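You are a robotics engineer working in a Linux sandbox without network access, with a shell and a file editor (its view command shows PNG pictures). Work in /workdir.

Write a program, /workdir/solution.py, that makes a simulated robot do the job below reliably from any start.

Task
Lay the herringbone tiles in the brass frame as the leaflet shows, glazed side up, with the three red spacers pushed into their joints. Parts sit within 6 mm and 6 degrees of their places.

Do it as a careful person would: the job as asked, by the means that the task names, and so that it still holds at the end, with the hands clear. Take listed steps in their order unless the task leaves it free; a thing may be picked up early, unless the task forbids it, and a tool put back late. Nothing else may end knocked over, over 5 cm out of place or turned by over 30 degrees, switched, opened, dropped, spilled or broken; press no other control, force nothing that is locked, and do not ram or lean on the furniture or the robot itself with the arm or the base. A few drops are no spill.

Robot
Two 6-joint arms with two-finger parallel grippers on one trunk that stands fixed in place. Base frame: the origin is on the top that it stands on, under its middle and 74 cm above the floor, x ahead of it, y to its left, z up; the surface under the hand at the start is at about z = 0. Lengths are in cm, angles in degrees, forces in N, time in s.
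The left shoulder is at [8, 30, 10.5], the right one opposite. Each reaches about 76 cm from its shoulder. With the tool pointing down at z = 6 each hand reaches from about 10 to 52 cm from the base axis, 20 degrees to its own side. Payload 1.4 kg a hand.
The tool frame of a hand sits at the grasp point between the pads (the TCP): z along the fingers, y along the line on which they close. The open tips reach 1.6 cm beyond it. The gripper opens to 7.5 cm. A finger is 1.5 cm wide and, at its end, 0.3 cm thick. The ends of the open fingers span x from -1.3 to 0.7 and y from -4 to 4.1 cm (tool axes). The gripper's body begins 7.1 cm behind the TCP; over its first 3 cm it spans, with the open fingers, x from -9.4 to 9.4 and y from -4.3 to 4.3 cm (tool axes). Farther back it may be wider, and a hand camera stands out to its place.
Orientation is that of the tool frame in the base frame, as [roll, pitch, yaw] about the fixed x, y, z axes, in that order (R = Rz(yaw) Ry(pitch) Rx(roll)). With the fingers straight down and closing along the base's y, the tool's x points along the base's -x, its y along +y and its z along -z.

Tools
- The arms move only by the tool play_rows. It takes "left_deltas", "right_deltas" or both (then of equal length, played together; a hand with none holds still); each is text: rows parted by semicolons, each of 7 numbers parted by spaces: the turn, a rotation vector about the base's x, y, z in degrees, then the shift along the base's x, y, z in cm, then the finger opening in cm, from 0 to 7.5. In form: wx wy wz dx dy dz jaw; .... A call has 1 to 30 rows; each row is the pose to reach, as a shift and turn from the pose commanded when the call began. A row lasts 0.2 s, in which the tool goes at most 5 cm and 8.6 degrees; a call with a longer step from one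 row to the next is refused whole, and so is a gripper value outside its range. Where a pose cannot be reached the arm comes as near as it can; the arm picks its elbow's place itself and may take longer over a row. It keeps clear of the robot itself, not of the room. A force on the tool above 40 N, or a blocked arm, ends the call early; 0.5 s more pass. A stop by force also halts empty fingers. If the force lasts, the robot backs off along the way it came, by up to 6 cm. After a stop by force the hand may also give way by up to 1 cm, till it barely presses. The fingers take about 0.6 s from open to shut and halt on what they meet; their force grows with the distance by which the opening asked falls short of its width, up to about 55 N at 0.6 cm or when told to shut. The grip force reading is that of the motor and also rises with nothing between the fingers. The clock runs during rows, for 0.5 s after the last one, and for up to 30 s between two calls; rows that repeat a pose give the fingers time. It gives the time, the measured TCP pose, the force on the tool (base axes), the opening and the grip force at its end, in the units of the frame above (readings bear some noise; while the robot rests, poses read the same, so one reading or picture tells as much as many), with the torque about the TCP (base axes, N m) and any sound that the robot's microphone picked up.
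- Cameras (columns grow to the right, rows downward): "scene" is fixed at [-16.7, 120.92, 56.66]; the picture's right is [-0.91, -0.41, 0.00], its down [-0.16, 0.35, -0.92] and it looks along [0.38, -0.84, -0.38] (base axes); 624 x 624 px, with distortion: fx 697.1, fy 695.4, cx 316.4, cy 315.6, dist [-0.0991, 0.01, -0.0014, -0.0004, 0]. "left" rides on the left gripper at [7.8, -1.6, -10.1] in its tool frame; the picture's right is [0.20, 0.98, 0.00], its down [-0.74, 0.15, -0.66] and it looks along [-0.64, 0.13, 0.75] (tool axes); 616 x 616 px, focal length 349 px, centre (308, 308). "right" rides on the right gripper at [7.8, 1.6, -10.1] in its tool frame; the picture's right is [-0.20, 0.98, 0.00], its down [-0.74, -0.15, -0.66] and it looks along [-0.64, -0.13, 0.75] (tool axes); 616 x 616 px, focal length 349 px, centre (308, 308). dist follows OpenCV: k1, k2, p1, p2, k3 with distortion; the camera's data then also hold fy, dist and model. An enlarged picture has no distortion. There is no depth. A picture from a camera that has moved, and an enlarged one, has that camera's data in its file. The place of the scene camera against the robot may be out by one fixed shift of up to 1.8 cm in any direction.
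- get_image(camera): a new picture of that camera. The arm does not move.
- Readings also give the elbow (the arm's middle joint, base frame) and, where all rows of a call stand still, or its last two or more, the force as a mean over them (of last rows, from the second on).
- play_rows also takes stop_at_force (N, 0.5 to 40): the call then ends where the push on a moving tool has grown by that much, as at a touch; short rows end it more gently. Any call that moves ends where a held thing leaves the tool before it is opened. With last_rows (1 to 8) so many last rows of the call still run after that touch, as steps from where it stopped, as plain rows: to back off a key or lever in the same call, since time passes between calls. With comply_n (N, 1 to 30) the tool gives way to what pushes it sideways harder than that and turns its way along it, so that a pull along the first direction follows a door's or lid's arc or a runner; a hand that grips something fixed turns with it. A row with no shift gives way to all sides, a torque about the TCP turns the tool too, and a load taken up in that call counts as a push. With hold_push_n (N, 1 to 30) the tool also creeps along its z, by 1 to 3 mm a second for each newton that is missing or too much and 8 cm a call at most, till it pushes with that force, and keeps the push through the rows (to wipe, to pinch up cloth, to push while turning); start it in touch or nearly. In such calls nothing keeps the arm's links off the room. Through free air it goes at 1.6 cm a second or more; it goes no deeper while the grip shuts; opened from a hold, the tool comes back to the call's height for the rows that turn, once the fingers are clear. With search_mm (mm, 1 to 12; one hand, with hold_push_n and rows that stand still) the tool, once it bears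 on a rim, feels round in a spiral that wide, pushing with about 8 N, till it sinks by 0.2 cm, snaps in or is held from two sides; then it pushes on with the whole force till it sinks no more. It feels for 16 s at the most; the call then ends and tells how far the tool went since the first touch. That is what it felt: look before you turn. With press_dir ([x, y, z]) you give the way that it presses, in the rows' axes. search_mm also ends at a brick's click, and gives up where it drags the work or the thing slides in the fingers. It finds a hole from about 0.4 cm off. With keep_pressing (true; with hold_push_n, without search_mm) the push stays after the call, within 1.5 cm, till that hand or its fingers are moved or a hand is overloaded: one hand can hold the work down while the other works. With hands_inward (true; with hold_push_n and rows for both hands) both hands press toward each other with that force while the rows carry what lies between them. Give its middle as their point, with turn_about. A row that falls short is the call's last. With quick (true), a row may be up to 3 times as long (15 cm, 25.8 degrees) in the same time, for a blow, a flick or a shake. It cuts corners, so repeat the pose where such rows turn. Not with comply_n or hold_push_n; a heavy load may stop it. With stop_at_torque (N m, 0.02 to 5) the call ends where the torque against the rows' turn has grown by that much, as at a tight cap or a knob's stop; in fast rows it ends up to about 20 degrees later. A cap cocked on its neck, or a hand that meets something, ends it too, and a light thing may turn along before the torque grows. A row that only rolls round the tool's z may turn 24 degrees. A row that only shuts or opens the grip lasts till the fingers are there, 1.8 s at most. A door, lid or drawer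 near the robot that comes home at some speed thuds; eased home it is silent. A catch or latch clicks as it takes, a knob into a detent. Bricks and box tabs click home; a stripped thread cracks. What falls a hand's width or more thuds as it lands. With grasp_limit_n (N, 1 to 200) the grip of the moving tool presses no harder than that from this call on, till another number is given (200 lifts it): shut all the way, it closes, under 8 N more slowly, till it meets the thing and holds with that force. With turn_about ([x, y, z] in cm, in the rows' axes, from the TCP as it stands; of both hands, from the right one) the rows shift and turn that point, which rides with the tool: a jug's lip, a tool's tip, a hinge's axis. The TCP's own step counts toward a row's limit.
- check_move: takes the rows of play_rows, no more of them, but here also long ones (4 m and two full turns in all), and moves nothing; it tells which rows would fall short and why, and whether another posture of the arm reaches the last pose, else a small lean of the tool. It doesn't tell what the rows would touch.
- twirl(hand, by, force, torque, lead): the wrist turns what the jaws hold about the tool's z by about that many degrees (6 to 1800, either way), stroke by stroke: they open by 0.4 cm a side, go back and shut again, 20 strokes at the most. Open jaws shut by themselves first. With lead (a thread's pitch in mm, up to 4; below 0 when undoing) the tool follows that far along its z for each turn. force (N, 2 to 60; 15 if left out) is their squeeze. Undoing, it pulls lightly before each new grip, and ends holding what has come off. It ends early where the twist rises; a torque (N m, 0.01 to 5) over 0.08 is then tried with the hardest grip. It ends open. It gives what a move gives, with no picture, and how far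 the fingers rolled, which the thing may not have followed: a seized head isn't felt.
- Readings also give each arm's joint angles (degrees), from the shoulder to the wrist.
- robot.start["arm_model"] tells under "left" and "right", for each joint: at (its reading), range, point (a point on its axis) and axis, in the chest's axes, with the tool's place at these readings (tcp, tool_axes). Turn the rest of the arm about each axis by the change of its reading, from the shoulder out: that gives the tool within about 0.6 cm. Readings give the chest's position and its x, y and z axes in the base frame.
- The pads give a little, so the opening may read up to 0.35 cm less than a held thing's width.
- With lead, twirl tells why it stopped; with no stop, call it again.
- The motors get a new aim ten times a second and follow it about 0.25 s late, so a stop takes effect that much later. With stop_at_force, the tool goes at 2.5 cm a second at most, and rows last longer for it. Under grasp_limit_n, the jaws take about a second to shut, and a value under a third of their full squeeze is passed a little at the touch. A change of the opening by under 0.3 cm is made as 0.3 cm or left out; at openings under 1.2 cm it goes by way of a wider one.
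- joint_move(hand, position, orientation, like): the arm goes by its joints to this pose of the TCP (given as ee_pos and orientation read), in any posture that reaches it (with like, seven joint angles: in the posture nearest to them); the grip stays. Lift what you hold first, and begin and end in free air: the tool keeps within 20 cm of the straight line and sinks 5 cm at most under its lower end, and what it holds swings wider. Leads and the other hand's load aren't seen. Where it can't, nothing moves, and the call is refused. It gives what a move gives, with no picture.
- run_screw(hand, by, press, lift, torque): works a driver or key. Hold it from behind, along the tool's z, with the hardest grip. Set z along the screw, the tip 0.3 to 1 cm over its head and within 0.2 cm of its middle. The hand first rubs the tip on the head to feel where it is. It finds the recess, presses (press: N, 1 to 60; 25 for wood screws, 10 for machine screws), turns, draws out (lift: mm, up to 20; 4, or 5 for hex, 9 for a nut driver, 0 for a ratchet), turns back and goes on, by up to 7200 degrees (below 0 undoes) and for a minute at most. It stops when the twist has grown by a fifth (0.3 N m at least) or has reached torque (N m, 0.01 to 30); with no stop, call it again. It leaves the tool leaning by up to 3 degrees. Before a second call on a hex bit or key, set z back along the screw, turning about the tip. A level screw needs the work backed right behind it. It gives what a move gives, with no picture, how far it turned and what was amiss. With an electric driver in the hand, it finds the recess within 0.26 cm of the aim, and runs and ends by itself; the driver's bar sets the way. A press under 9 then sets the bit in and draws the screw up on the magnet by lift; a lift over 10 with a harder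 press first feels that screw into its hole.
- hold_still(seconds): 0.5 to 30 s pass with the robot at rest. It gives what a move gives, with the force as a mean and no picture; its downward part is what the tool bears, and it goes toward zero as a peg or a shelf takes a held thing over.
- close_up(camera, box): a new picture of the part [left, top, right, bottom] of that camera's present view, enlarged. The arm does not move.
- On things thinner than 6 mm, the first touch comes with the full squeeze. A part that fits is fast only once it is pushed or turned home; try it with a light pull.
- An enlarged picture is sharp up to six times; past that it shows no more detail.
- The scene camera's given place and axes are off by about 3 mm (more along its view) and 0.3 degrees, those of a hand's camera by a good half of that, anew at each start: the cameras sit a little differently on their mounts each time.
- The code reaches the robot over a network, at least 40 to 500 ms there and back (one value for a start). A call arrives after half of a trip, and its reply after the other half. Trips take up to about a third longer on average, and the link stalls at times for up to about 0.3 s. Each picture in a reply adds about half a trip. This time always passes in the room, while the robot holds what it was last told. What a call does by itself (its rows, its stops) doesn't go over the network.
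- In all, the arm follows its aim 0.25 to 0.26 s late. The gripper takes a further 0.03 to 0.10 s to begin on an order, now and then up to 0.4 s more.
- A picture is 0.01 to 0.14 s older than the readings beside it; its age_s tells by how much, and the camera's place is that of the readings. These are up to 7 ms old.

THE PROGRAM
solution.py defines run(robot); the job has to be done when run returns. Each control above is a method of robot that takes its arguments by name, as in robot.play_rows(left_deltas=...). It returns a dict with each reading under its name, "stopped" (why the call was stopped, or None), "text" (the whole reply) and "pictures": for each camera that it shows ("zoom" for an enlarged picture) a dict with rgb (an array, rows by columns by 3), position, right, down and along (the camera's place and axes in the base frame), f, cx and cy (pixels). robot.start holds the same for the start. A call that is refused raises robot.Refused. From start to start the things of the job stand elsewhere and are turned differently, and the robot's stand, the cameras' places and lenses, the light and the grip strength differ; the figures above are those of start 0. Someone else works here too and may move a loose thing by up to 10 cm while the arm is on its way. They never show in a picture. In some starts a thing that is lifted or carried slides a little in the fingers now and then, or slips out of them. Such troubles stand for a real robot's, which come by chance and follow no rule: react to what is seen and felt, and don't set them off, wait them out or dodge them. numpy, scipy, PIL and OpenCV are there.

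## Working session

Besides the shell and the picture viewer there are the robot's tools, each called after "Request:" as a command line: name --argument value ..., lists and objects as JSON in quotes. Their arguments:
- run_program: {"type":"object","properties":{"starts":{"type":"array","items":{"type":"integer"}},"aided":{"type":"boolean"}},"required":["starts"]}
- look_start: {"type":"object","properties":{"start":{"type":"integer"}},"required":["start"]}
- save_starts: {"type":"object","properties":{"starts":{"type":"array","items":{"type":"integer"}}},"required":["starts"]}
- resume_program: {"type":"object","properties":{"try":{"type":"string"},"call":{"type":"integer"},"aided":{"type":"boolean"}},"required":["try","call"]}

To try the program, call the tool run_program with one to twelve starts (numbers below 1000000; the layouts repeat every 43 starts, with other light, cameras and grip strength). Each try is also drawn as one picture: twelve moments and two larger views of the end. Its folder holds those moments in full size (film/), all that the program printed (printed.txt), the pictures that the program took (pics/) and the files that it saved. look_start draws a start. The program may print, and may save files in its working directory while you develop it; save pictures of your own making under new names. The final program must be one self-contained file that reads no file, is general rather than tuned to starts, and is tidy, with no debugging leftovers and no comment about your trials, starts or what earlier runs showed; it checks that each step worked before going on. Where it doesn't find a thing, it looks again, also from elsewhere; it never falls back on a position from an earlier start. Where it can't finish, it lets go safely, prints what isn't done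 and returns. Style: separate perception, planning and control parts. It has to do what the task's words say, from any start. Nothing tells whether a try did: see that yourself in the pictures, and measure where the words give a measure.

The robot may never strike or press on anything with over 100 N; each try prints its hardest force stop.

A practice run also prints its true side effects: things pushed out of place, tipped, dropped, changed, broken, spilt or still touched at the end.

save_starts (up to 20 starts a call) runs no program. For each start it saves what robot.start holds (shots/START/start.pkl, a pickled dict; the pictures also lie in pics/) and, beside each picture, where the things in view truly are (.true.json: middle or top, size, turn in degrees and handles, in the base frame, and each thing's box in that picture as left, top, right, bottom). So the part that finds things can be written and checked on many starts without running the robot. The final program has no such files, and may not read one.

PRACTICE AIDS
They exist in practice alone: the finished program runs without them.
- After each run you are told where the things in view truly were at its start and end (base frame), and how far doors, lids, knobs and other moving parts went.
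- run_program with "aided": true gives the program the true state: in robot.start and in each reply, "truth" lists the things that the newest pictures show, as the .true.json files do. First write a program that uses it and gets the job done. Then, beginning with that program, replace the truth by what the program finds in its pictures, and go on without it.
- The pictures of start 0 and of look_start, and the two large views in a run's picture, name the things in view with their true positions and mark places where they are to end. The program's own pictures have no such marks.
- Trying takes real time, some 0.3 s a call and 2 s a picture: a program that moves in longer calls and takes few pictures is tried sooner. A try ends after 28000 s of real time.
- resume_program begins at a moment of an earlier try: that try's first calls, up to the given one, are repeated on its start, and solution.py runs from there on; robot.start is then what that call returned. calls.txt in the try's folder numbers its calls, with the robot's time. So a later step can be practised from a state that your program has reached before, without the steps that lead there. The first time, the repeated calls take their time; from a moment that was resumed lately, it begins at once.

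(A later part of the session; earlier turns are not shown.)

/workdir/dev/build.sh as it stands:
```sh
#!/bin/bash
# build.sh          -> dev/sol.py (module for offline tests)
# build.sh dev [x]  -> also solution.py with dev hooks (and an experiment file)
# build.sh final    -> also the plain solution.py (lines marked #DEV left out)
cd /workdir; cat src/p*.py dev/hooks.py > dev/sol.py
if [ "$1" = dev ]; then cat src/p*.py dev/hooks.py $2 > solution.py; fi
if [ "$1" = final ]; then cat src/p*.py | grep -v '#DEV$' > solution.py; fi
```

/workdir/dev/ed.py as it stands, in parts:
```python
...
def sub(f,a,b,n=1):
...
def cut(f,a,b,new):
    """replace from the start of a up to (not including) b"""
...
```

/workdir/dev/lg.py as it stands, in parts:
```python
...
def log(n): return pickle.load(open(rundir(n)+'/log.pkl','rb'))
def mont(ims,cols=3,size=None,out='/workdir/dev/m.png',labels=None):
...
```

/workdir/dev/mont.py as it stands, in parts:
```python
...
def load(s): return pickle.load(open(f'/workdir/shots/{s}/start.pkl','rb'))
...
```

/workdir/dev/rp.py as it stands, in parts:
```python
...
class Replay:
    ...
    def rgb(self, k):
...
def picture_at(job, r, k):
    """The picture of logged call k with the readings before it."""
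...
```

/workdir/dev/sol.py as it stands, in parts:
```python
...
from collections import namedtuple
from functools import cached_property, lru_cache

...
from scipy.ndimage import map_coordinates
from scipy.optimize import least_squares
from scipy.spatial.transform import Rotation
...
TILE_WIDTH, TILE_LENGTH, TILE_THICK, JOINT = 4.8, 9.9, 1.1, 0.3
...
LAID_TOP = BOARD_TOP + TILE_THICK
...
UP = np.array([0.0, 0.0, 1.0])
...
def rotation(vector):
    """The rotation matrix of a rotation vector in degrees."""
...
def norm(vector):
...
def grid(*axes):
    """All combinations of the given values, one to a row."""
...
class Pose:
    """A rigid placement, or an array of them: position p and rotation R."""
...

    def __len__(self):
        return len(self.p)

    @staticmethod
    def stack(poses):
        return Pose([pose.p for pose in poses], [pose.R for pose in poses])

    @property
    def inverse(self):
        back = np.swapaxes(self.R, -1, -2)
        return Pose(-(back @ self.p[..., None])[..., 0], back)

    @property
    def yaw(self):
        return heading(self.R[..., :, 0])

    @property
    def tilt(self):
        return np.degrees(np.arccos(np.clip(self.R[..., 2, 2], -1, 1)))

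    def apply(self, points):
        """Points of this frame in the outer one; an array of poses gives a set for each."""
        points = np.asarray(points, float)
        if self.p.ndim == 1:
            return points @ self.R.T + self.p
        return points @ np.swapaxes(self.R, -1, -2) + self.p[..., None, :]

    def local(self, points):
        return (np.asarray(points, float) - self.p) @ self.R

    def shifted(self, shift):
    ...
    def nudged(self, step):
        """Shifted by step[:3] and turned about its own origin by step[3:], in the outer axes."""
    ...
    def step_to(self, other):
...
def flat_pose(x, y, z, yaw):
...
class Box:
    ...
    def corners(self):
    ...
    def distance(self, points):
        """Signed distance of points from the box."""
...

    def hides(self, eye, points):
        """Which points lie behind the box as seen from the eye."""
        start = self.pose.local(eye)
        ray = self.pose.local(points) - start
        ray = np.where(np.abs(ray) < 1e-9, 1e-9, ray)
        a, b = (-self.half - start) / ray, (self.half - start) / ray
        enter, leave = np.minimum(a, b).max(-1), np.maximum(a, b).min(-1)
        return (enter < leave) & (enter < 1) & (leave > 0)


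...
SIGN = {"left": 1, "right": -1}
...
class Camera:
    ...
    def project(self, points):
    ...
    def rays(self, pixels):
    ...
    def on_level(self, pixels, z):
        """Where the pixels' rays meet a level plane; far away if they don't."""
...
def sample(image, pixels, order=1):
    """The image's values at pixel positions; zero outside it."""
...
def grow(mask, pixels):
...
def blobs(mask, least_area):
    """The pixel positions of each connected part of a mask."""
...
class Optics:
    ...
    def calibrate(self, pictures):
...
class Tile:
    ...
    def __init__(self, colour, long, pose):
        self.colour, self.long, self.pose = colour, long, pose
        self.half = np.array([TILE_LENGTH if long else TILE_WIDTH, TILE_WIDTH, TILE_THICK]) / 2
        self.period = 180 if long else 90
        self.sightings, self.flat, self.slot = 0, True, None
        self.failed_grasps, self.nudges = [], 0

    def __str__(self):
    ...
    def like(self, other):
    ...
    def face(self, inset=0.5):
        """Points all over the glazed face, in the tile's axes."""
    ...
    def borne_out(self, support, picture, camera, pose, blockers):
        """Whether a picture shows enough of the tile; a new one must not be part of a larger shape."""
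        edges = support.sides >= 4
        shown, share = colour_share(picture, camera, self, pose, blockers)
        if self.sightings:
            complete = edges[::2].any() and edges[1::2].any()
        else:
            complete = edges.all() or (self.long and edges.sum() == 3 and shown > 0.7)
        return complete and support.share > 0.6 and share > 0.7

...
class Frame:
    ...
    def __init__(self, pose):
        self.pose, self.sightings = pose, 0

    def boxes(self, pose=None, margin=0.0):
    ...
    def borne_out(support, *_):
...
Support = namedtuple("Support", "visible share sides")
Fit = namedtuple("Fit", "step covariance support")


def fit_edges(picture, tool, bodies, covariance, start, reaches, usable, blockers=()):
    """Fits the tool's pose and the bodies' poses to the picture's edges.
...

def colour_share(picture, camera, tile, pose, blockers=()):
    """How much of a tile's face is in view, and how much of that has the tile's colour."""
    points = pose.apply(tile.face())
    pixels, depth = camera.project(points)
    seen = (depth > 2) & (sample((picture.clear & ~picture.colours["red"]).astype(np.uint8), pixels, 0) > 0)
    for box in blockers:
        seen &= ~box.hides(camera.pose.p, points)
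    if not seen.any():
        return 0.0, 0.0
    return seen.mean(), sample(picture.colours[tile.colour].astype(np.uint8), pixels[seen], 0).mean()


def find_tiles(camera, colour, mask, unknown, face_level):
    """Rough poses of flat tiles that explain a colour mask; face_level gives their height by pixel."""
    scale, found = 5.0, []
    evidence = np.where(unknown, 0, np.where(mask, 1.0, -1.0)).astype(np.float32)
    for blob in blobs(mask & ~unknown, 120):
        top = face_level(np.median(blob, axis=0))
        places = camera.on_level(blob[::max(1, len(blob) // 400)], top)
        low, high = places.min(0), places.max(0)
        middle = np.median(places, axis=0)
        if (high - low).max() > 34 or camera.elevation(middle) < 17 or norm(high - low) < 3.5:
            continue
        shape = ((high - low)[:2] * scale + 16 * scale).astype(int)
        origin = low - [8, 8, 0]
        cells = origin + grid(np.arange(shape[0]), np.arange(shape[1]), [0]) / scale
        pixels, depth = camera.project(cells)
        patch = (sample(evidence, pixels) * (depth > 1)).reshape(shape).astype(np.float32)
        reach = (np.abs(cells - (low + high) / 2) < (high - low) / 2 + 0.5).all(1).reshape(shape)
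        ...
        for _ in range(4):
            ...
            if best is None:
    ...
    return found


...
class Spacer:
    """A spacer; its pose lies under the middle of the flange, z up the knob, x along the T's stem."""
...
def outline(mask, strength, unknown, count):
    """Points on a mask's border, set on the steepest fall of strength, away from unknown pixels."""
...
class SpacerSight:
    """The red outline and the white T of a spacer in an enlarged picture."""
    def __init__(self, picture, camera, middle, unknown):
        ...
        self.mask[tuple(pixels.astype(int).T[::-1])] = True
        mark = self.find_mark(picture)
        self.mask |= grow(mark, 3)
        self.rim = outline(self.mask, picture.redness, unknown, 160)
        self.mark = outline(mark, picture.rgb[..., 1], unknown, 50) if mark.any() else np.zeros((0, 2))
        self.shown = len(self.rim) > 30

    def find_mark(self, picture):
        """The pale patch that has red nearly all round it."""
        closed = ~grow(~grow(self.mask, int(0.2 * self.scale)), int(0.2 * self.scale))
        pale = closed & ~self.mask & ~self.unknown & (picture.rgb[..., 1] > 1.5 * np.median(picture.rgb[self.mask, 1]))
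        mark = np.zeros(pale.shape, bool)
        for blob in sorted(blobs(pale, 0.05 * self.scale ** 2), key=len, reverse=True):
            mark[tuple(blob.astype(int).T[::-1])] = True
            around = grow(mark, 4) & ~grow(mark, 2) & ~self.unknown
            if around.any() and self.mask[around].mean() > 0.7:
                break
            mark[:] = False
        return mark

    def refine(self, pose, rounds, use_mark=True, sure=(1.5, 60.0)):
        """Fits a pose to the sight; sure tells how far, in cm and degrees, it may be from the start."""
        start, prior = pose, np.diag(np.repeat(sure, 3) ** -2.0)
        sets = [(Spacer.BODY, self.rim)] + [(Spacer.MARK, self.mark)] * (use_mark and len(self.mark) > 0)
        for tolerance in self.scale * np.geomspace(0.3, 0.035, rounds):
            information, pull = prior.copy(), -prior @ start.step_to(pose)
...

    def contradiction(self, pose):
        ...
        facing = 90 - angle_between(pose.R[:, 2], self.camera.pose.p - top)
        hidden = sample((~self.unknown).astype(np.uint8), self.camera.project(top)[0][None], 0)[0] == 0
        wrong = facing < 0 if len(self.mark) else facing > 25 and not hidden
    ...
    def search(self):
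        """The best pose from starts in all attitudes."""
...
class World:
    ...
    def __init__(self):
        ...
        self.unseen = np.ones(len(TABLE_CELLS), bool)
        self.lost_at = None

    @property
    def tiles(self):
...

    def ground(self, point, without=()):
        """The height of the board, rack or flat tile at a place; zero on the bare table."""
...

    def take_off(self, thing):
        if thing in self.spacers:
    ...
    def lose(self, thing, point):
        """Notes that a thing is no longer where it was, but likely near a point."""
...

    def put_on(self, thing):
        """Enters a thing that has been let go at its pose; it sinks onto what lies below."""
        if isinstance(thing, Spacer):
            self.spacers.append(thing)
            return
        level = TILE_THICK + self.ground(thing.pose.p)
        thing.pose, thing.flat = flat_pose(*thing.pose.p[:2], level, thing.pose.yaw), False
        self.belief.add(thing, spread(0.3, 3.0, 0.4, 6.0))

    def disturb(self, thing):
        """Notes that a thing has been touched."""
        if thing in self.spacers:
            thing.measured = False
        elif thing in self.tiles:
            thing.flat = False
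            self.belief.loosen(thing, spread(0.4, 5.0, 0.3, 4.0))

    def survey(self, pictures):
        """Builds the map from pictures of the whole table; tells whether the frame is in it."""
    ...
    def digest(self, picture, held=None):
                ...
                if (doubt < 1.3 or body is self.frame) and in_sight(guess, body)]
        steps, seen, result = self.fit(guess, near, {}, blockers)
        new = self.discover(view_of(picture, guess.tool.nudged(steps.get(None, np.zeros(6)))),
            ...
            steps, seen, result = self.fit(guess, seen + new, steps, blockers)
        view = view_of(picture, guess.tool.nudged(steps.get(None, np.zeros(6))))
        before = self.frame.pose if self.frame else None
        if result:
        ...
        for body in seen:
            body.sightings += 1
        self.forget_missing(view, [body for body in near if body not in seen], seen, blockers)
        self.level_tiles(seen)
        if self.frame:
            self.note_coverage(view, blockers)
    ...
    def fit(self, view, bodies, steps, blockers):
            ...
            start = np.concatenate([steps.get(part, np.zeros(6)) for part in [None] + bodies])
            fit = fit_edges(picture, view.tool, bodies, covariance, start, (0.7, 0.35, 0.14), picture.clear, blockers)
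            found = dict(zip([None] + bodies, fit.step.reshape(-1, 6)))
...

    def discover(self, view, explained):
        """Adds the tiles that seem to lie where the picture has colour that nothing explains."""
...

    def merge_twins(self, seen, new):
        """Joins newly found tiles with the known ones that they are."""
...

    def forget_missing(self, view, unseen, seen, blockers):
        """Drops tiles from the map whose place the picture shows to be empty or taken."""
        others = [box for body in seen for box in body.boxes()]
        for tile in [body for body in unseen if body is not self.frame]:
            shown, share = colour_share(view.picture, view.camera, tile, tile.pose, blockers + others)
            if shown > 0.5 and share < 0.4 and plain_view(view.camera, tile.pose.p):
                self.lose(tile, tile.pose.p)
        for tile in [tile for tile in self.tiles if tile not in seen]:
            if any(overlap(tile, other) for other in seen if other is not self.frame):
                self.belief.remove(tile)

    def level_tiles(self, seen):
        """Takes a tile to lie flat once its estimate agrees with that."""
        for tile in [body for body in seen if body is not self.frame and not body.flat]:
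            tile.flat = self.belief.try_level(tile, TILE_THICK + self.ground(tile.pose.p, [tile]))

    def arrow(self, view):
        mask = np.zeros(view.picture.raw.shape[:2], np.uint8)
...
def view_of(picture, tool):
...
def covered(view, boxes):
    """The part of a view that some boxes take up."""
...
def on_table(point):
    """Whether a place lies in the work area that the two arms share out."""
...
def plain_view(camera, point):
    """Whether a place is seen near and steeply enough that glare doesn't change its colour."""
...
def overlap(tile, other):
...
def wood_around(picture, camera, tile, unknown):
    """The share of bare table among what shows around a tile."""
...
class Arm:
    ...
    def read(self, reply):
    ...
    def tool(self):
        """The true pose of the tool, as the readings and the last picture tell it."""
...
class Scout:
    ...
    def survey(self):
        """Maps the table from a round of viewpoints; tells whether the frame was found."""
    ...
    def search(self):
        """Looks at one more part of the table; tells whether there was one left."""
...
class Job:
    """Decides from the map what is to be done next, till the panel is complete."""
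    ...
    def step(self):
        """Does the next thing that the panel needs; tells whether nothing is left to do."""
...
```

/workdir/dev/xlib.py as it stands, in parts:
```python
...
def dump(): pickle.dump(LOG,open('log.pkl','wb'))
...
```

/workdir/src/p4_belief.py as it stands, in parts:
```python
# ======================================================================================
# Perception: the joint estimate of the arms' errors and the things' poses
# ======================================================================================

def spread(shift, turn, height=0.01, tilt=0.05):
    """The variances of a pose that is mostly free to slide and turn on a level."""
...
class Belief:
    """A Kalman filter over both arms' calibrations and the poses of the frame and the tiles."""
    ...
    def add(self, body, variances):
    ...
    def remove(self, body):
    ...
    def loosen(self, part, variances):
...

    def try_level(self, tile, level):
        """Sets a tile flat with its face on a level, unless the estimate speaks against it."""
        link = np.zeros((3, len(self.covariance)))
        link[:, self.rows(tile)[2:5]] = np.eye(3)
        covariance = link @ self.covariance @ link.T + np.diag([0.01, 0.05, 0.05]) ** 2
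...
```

```bash
cd /workdir/dev; df -h /workdir | tail -1; du -sh ../runs; cp -r ../src ../src_v13; cat ed.py; cat > e.py <<'E'
from ed import *
sub(0,'import least_squares','import least_squares, linprog')
cut(1,'    def hides(self, eye, points):','''

# ======================================================================================
# The robot's model''','''    def crossing(self, eye, points):
        """The share of the way from the eye to each point at which the box is met, or infinity."""
        start = self.pose.local(eye)
        ray = self.pose.local(points) - start
        ray = np.where(np.abs(ray) < 1e-9, 1e-9, ray)
        a, b = (-self.half - start) / ray, (self.half - start) / ray
        enter, leave = np.minimum(a, b).max(-1), np.maximum(a, b).min(-1)
        return np.where((enter < leave) & (leave > 0), enter, np.inf)

    def hides(self, eye, points):
        """Which points lie behind the box as seen from the eye."""
        return self.crossing(eye, points) < 1


def heights(boxes, places):
    """How high the table, with some low boxes on it, is at each place."""
    below, tallest = places * [1, 1, 0], 6.0
    shares = [box.crossing(below + UP * tallest, below) for box in boxes]
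    return tallest * (1 - np.min(shares + [np.ones(below.shape[:-1])], 0))
''')
sub(2,'''        self.sightings, self.flat, self.slot = 0, True, None
        self.failed_grasps, self.nudges = [], 0
''','''        self.sightings, self.misses, self.settled, self.slot = 0, 0, True, None
''')
sub(2,'''    @property
    def hull(self):
        """Points all round the tile''','''    @property
    def flat(self):
        return self.pose.tilt < 2.5

    @property
    def hull(self):
        """Points all round the tile''')
sub(2,'''        self.pose, self.sightings = pose, 0
''','''        self.pose, self.sightings, self.misses, self.settled = pose, 0, 0, True
''')
sub(2,'''def find_tiles(camera''','''def rest_pose(tile, pose, supports):
    """How a tile comes to lie on the table and some boxes when it is lowered at a pose's place."""
    x, y = tile.half[:2] - 0.1
    points = grid(np.linspace(-x, x, 26 if tile.long else 13), np.linspace(-y, y, 13), [0])
    base = flat_pose(*pose.apply(-UP * TILE_THICK)[:2], 0, pose.yaw)
    plane = linprog(UP, -(points + UP), -heights(supports, base.apply(points)), bounds=(None, None)).x
    slope = rotation(np.degrees(np.arctan([plane[1], -plane[0], 0])))
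    return base @ Pose(UP * plane[2], slope) @ Pose(UP * TILE_THICK)


def fit_resting(view, tile, pose, freedom, blockers):
    """Fits a tile from a start pose; gives the share of its edges that show, or 0, and its pose."""
    trial = copy(tile)
    trial.pose = pose
    fit = fit_edges(view.picture, view.tool, [trial], np.diag(np.r_[Belief.WOBBLE, freedom]), np.zeros(12),
                    REACHES, view.picture.clear, blockers)
    pose, camera = pose.nudged(fit.step[6:]), view.picture.camera(view.tool.nudged(fit.step[:6]))
    return fit.support[0].share * tile.borne_out(fit.support[0], view.picture, camera, pose, blockers), pose


def find_rest(view, tile, floor, supports, blockers, unexplained):
    """The pose, flat on the floor or leaning on supports, that a picture bears out best, or None.

    With unexplained set, the tile may also lie on something that is not known.
    """
    centre, tight = view.camera.project(tile.pose.p)[0], spread(1.0, 8.0, 0.05, 0.5)

    def at_level(level):
        return flat_pose(*view.camera.on_level(centre, level), tile.pose.yaw)

    level = TILE_THICK + heights(floor, tile.pose.p)
    share, flat = fit_resting(view, tile, at_level(level), spread(1.0, 8.0), blockers + supports)
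    sunk = min((box.distance(flat.apply(tile.face(0.4) - UP * 0.6)).min() for box in supports + floor), default=1)
    options, starts = [(share + 0.08 * (share > 0) - 0.25 * (sunk < 0), flat)], [flat]
    for shift in grid([0, -0.7, 0.7], [0, -0.7, 0.7], [0]):
        pose = rest_pose(tile, at_level(level + 0.4).shifted(shift), floor + supports)
        if all(norm(pose.step_to(start)[2:5] * [8, 1, 1]) > 3.5 for start in starts):
            starts.append(pose)
            share, pose = fit_resting(view, tile, Pose(at_level(pose.p[2]).p, pose.R), tight, blockers)
            rest = rest_pose(tile, pose, floor + supports)
            if norm(rest.step_to(flat)[2:5] * [8, 1, 1]) > 3.5:
                options.append(fit_resting(view, tile, rest, spread(1.0, 8.0, 0.1, 1.5), blockers))
    share, pose = max(options, key=lambda option: option[0])
    if share < 0.6 and unexplained:
        tilts = [rotation([x, y, 0]) for x, y in ((0, 0), (15, 0), (-15, 0), (0, 15), (0, -15))]
        share, pose = max((fit_resting(view, tile, at_level(level + 0.9) @ Pose(R=tilt), spread(1.0, 8.0, 0.7, 9.0),
                                       blockers) for tilt in tilts), key=lambda option: option[0])
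        share *= share > 0.75 and -0.3 < pose.apply(tile.hull)[:, 2].min() - level + TILE_THICK < 1.4
    return pose if share > 0.5 else None


def find_tiles(camera''')
sub(2,'''Fit = namedtuple("Fit", "step covariance support")
''','''Fit = namedtuple("Fit", "step covariance support")
REACHES = (0.7, 0.35, 0.14)
''')
sub(0,'from functools','from copy import copy\nfrom functools')
cut(4,'''


    def try_level''',None,'') if False else None
s=open('/workdir/src/p4_belief.py').read(); open('/workdir/src/p4_belief.py','w').write(s[:s.index('\n\n\n    def try_level')].rstrip('\n')+'\n\n')
cut(5,'    def ground(self','    def take_off','''    @property
    def floor(self):
        """The low fixed things on which a part may lie."""
        boxes = self.fixtures + (self.frame.boxes() if self.frame else [])
        return [box for box in boxes if box.corners[:, 2].max() < 4]

    @property
    def board(self):
        return self.frame.boxes()[-1:] if self.frame else []

    def ground(self, point):
        """The height of whatever a spacer would stand on at a place."""
        return heights(self.floor + [box for tile in self.tiles for box in tile.boxes()], point)

''')
cut(5,'    def put_on(self','    def survey(self','''    def put_on(self, thing):
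        """Enters a thing that has been let go at its pose."""
        if isinstance(thing, Spacer):
            self.spacers.append(thing)
            return
        thing.pose = flat_pose(*thing.pose.p[:2], TILE_THICK + heights(self.board, thing.pose.p), thing.pose.yaw)
        thing.settled = False
        self.belief.add(thing, spread(0.5, 5.0))

    def disturb(self, thing):
        """Notes that a thing has been touched."""
        if thing in self.spacers:
            thing.measured = False
        elif thing in self.tiles:
            self.take_off(thing)
            self.put_on(thing)

''')
cut(5,'        steps, seen, result = self.fit(guess, near, {}, blockers)','        view = view_of(picture, guess.tool.nudged(steps.get(None, np.zeros(6))))\n        before','''        steps, seen, result = self.fit(guess, [body for body in near if body.settled], {}, blockers)
        view = view_of(picture, guess.tool.nudged(steps.get(None, np.zeros(6))))
        fresh = [tile for tile in near if not tile.settled and self.bring_to_rest(view, tile, seen, blockers)]
        new = self.discover(view, seen + fresh, steps, blockers)
        if fresh + new:
            steps, seen, result = self.fit(guess, seen + fresh + new, steps, blockers)
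''')
sub(5,'''            body.sightings += 1
''','''            body.sightings, body.misses, body.settled = body.sightings + 1, 0, True
''')
sub(5,'''        self.level_tiles(seen)
''','')
sub(5,'(0.7, 0.35, 0.14), picture','REACHES, picture')
cut(5,'    def discover(self','    def merge_twins','''    def bring_to_rest(self, view, tile, seen, blockers):
        """Sets a new or touched tile to the way that it lies in a view; tells whether there is one."""
        twins = [old for old in self.tiles if old is not tile and old not in seen and old.settled
                 and old.like(tile) and norm((old.pose.p - tile.pose.p)[:2]) < 2]
        supports = [box for other in self.tiles if other not in (tile, *twins) for box in other.boxes()]
        pose = find_rest(view, tile, self.board, supports + self.floor[:-1], blockers, not twins)
        if pose is not None:
            tile.pose = pose
            self.belief.loosen(tile, spread(0.2, 1.0, 0.3, 3.0) * (pose.tilt > 1))
        return pose is not None

    def discover(self, view, seen, steps, blockers):
        """Adds the tiles that seem to lie where the picture has colour that nothing explains."""
        picture, camera, colours = view.picture, view.camera, view.picture.colours
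        explained = [box for body in seen if body is not self.frame
                     for box in body.boxes(body.pose.nudged(steps.get(body, np.zeros(6))), 0.1)]
        unknown = covered(view, explained + blockers) | ~picture.clear | grow(colours["red"], 2)
        board = covered(view, self.frame.boxes(margin=0.2) if self.frame else [])
        masks = {"teal": colours["teal"], "white": np.where(board, colours["bright"], colours["white"])}

        def face_level(pixel):
            return TILE_THICK + heights(self.board, camera.on_level(pixel, LAID_TOP))

        new = []
        for colour, mask in masks.items():
            for tile in find_tiles(camera, colour, mask, unknown, face_level):
                raised = tile.pose.p[2] > TILE_THICK + 0.1
                if not on_table(tile.pose.p) or (raised and not self.surveyed):
                    continue
                if not plain_view(camera, tile.pose.p) and any(
                        old.sightings > 1 and not old.like(tile) and overlap(old, tile) for old in self.tiles):
                    continue
                if raised or wood_around(picture, camera, tile, unknown | board) > (0.3 if self.frame else 0.75):
                    self.belief.add(tile, spread(8.0, 30.0))
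                    if not self.surveyed or self.bring_to_rest(view, tile, seen + new, blockers):
                        new.append(tile)
                    else:
                        self.belief.remove(tile)
        return new

''')
cut(5,'    def forget_missing','    def arrow(self','''    def forget_missing(self, view, unseen, seen, blockers):
        """Drops tiles from the map whose place the pictures show to be bare, or taken by another."""
        others = blockers + [box for body in seen for box in body.boxes()]
        for tile in [body for body in unseen if body is not self.frame and plain_view(view.camera, body.pose.p)]:
            shown, share = colour_share(view.picture, view.camera, tile, tile.pose, tile.colour, others)
            if shown > 0.5 and share < 0.4:
                bare = colour_share(view.picture, view.camera, tile, tile.pose, "wood", others)[1] > 0.5
                tile.misses += 3 if bare else 1
            if tile.misses >= 3:
                self.lose(tile, tile.pose.p)
        for tile in [tile for tile in self.tiles if tile not in seen]:
            if any(overlap(tile, other) for other in seen if other is not self.frame):
                self.belief.remove(tile)

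''')
sub(2,'def colour_share(picture, camera, tile, pose, blockers=()):\n    """How much of a tile\'s face is in view, and how much of that has the tile\'s colour."""','def colour_share(picture, camera, tile, pose, colour, blockers):\n    """How much of a tile\'s face is in view, and how much of that has a colour."""')
sub(2,'picture.colours[tile.colour].astype','picture.colours[colour].astype')
sub(2,'colour_share(picture, camera, self, pose, blockers)','colour_share(picture, camera, self, pose, self.colour, blockers)')
sub(5,'''        self.lost_at = None
''','''        self.lost_at = None
        self.failures = []
''')
sub(3,'''        self.failed_grasps, self.nudges = [], 0
''','')
E
python e.py; ./build.sh; python -c "import sol"
```

```text
/dev/vda        252G  2.4G   79G   3% /
724M	../runs
import glob
def sub(f,a,b,n=1):
    f=glob.glob('/workdir/src/p%s_*.py'%f)[0] if isinstance(f,int) else f
    s=open(f).read(); assert s.count(a)>=1,('not found',f,a[:60]); assert n!=1 or s.count(a)==1,('ambiguous',f,a[:60]); open(f,'w').write(s.replace(a,b))
def cut(f,a,b,new):
    """replace from the start of a up to (not including) b"""
    f=glob.glob('/workdir/src/p%s_*.py'%f)[0] if isinstance(f,int) else f
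    s=open(f).read(); assert s.count(a)==1,('a',s.count(a),a); i=s.index(a); j=s.index(b,i+1) if b else len(s); open(f,'w').write(s[:i]+new+s[j:])
```

```bash
cd /workdir/dev; cat > e.py <<'E'
from ed import *
cut(5,'        twins = [old for old in self.tiles if old is not tile','        if pose is not None:\n            tile.pose = pose','''        twins = [old for old in self.tiles if old not in seen and old.like(tile)
                 and norm((old.pose.p - tile.pose.p)[:2]) < 2]
        supports = [box for other in self.tiles if other not in twins for box in other.boxes()]
        pose = find_rest(view, tile, self.board, supports + self.floor[:-1], blockers,
                         not any(old.slot for old in twins if old is not tile))
''')
sub(2,'''    level = TILE_THICK + heights(floor, tile.pose.p)
    share, flat = fit_resting(view, tile, at_level(level), spread(1.0, 8.0), blockers + supports)
''','''    level, blockers = TILE_THICK + heights(floor, tile.pose.p), blockers + supports
    share, flat = fit_resting(view, tile, at_level(level), spread(1.0, 8.0), blockers)
''')
cut(3,'        mark = self.find_mark(picture)','    def refine(self','''        mark = self.find_mark(picture)
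        self.unknown = unknown | (grow(mark, int(0.33 * self.scale)) & ~self.mask)
        self.rim = outline(self.mask | grow(mark, 3), picture.redness, self.unknown, 160)
        self.mark = outline(mark, picture.rgb[..., 1], unknown, 50) if mark.any() else np.zeros((0, 2))
        self.shown = len(self.rim) > 30

    def find_mark(self, picture):
        """The pale strokes on the red; the knob's top turns greyish where it is seen at a slant."""
        green, size = np.log(picture.rgb[..., 1] + 8), 2 * int(0.24 * self.scale) + 1
        contrast = cv2.morphologyEx(green, cv2.MORPH_TOPHAT, cv2.getStructuringElement(cv2.MORPH_ELLIPSE, (size, size)))
        pinkness = picture.redness / (picture.rgb[..., 1] + 8)
        near = grow(self.mask, int(0.5 * self.scale)) & ~self.mask & ~self.unknown
        mark = np.zeros(near.shape, bool)
        for blob in sorted(blobs(near & (contrast > 0.2), 0.06 * self.scale ** 2), key=len, reverse=True):
            mark[tuple(blob.astype(int).T[::-1])] = True
            mark &= green > np.percentile(green[mark], 80) - np.percentile(contrast[mark], 80) / 2
            around = grow(mark, 4) & ~grow(mark, 2) & ~self.unknown
            if (around.any() and self.mask[around].mean() > 0.25
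                    and (pinkness[around] > np.median(pinkness[mark]) + 0.08).mean() > 0.75):
                break
            mark[:] = False
        return mark

''')
sub(3,'hidden = sample((~self.unknown)','hidden = sample((~self.unknown)')
E
python e.py; ./build.sh; cat > zs.py <<'E'
"""collects the zoom pictures of runs, with a spacer's rough place, into zooms.pkl"""
from rp import *
import os
def collect(run):
    r=Replay(run); job=Job(r); out=[]
    pics=[k for k in r.index if r.log[k][0]=='get_image'][:20]
    for side in SIGN: job.rig.arms[side].optics.calibrate([picture_at(job,r,k) for k in pics if r.log[k][1]['camera']==side])
    for n,k in enumerate(r.index):
        if r.log[k][0]=='close_up':
            p=picture_at(job,r,k); box=r.log[k][1]['box']; held=p.gap<2
            depth=(2.6 if held else 2.9)*349/((box[2]-box[0])/2)
            out.append((run,n+1,p,held,depth))
    return out
if __name__=='__main__':
    Z=[z for a in sys.argv[1:] for z in collect(tuple(map(int,a.split(':'))))]
    pickle.dump(Z,open('zooms.pkl','wb')); print(len(Z))
E
python zs.py 13:8 13:4; cat > zt.py <<'E'
from rp import *
import ds
Z=pickle.load(open('zooms.pkl','rb')); a,b=map(int,sys.argv[1:3]); ims=[];lab=[]
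for run,n,p,held,depth in Z[a:b]:
    cam=p.camera(Pose()); ray=cam.rays(np.array([308.,308.])); mid=cam.pose.p+ray*depth/(ray@cam.pose.R[:,2])
    s=SpacerSight(p,cam,mid,p.fingers); im=p.raw.copy()
    if s.shown:
        cost,pose=s.search()
        for q in s.rim: cv2.circle(im,tuple(q.astype(int)),2,(0,255,0),-1)
        for q in s.mark: cv2.circle(im,tuple(q.astype(int)),2,(0,0,255),-1)
        for part in Spacer.BODY+Spacer.MARK: cv2.polylines(im,[cv2.convexHull(cam.project(pose.apply(part))[0].astype(np.int32))],True,(255,255,0),1,cv2.LINE_AA)
        lab.append(f'{n} {cost:.3f}')
    else: lab.append(f'{n} none')
    ims.append(im[100:516,100:516])
mont(ims,6,260,labels=lab)
E
python zt.py 0 30
```

```text
68
```

View /workdir/dev/m.png

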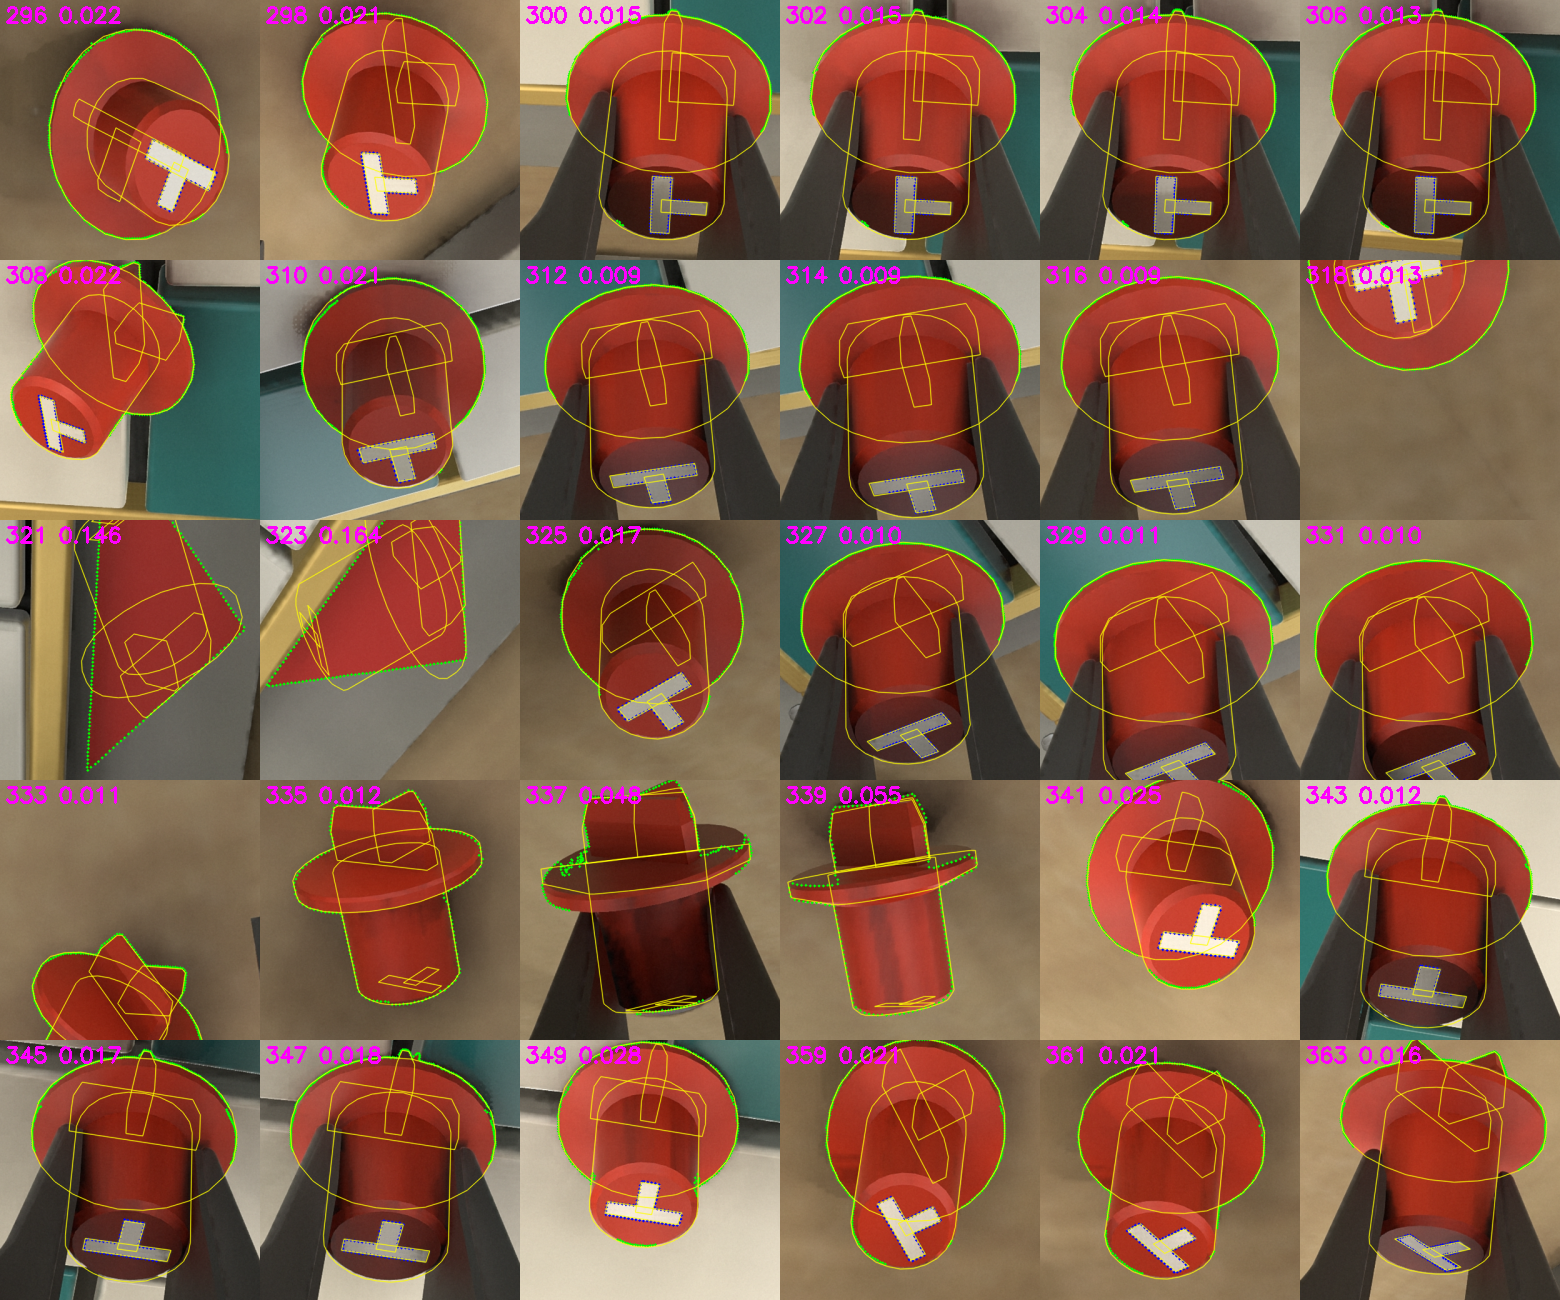

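```bash
cd /workdir/dev; python zt.py 30 66; python - <<'E'
import cv2
im=cv2.imread('m.png'); cv2.imwrite('m.png',cv2.resize(im,None,fx=.75,fy=.75,interpolation=cv2.INTER_AREA))
E
```

```text
(no output)
```

View /workdir/dev/m.png

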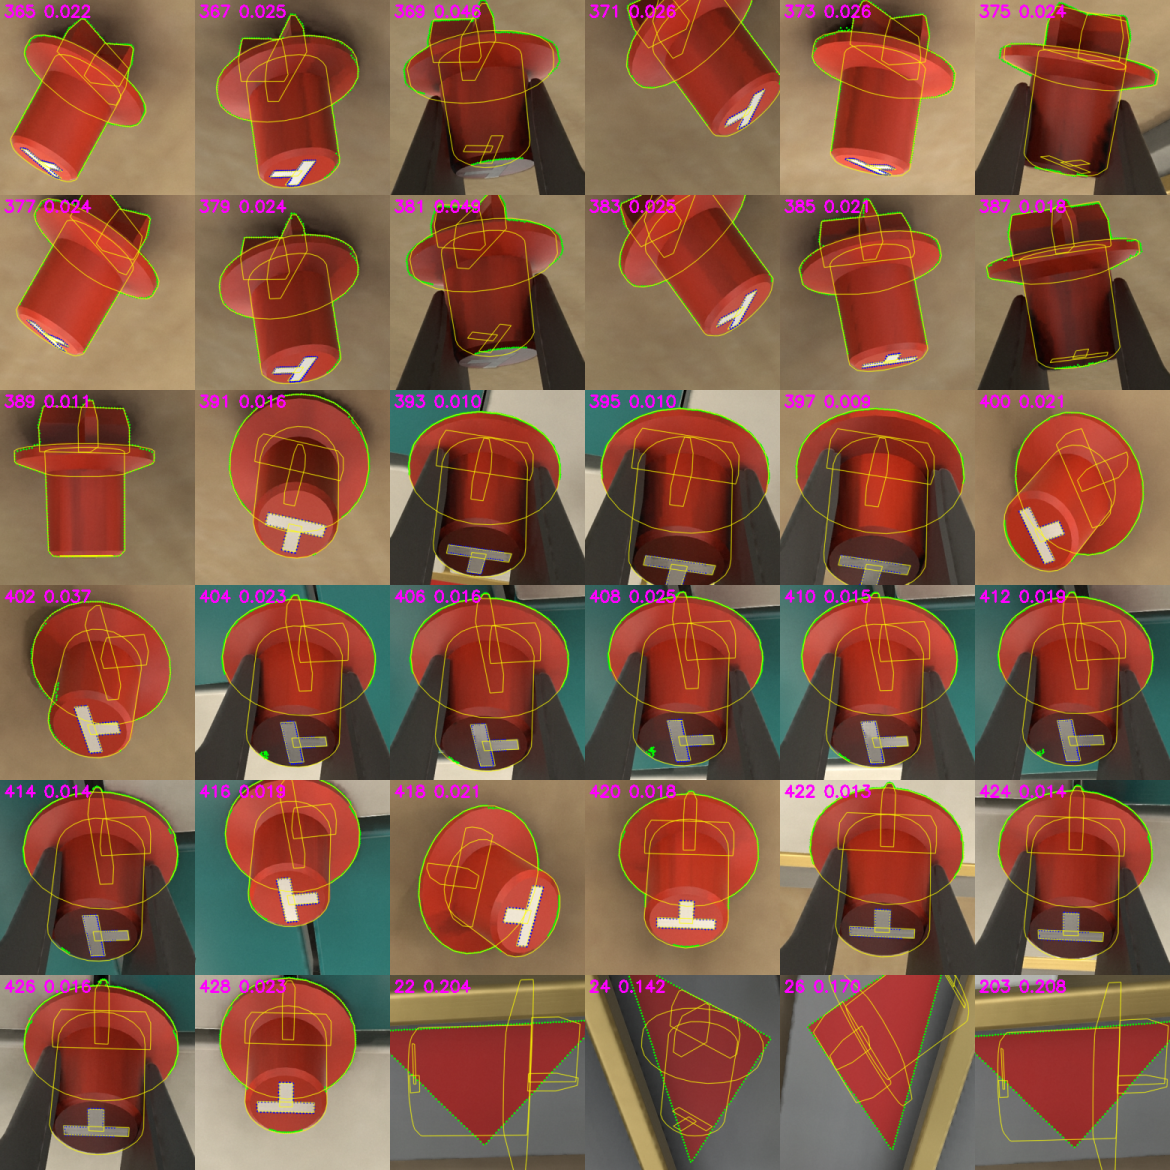

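```bash
cd /workdir; wc -l src/*; cat dev/build.sh; cat dev/hooks.py; cat dev/ed.py
```

```text
    41 src/p0_head.py
   299 src/p1_geometry.py
   545 src/p2_pictures.py
   240 src/p3_shapes.py
    85 src/p4_belief.py
   372 src/p5_world.py
   138 src/p6_clearance.py
   324 src/p7_transfers.py
   184 src/p8_control.py
   218 src/p9_hands.py
   275 src/pa_job.py
  2721 total
#!/bin/bash
# build.sh          -> dev/sol.py (module for offline tests)
# build.sh dev [x]  -> also solution.py with dev hooks (and an experiment file)
# build.sh final    -> also the plain solution.py (lines marked #DEV left out)
cd /workdir; cat src/p*.py dev/hooks.py > dev/sol.py
if [ "$1" = dev ]; then cat src/p*.py dev/hooks.py $2 > solution.py; fi
if [ "$1" = final ]; then cat src/p*.py | grep -v '#DEV$' > solution.py; fi


# ---- development hooks ----
import pickle as _pickle, traceback as _traceback, time as _time
np.set_printoptions(precision=2, suppress=True, linewidth=220)
_LOG, _NOTES = [], []
def note(*a):
    line = "[%d p%d] " % (len(_LOG), sum(l[0] in ("get_image", "close_up") for l in _LOG)) + " ".join(
        " ".join(str(np.round(v, 2)) for v in x) if isinstance(x, tuple) else str(x) for x in a)
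    _NOTES.append(line)
    if globals().get("VERBOSE"): print(line)
def _strip(r):
    r = {k: v for k, v in r.items() if k != "text"}
    if "pictures" in r: r["pictures"] = {c: {k: v for k, v in p.items() if k != "rgb"} for c, p in r["pictures"].items()}
    return r
class _Logged:
    def __init__(self, robot):
        self.robot, self.start, self.Refused = robot, robot.start, robot.Refused
    def __getattr__(self, name):
        def call(**kw):
            try: r = getattr(self.robot, name)(**kw)
            except self.Refused as e:
                _LOG.append((name, kw, {"refused": str(e)})); note("REFUSED", e); raise
            _LOG.append((name, kw, _strip(r)))
            return r
        return call
_run = run
def run(robot):
    t = _time.process_time()
    try: globals().get("experiment", _run)(_Logged(robot))
    except Exception: note("CRASH", _traceback.format_exc()[-1500:]); print(_NOTES[-1][-400:])
    finally:
        if "truth" in robot.start: _Logged(robot).get_image(camera="scene")
        _pickle.dump((_strip(robot.start), _LOG), open("log.pkl", "wb")); open("notes.txt", "w").write("\n".join(_NOTES) + "\n")
        print("calls", len(_LOG), "pictures", sum(l[0] in ("get_image", "close_up") for l in _LOG), "cpu", round(_time.process_time() - t))
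import glob
def sub(f,a,b,n=1):
    f=glob.glob('/workdir/src/p%s_*.py'%f)[0] if isinstance(f,int) else f
    s=open(f).read(); assert s.count(a)>=1,('not found',f,a[:60]); assert n!=1 or s.count(a)==1,('ambiguous',f,a[:60]); open(f,'w').write(s.replace(a,b))
def cut(f,a,b,new):
    """replace from the start of a up to (not including) b"""
    f=glob.glob('/workdir/src/p%s_*.py'%f)[0] if isinstance(f,int) else f
    s=open(f).read(); assert s.count(a)==1,('a',s.count(a),a); i=s.index(a); j=s.index(b,i+1) if b else len(s); open(f,'w').write(s[:i]+new+s[j:])
```

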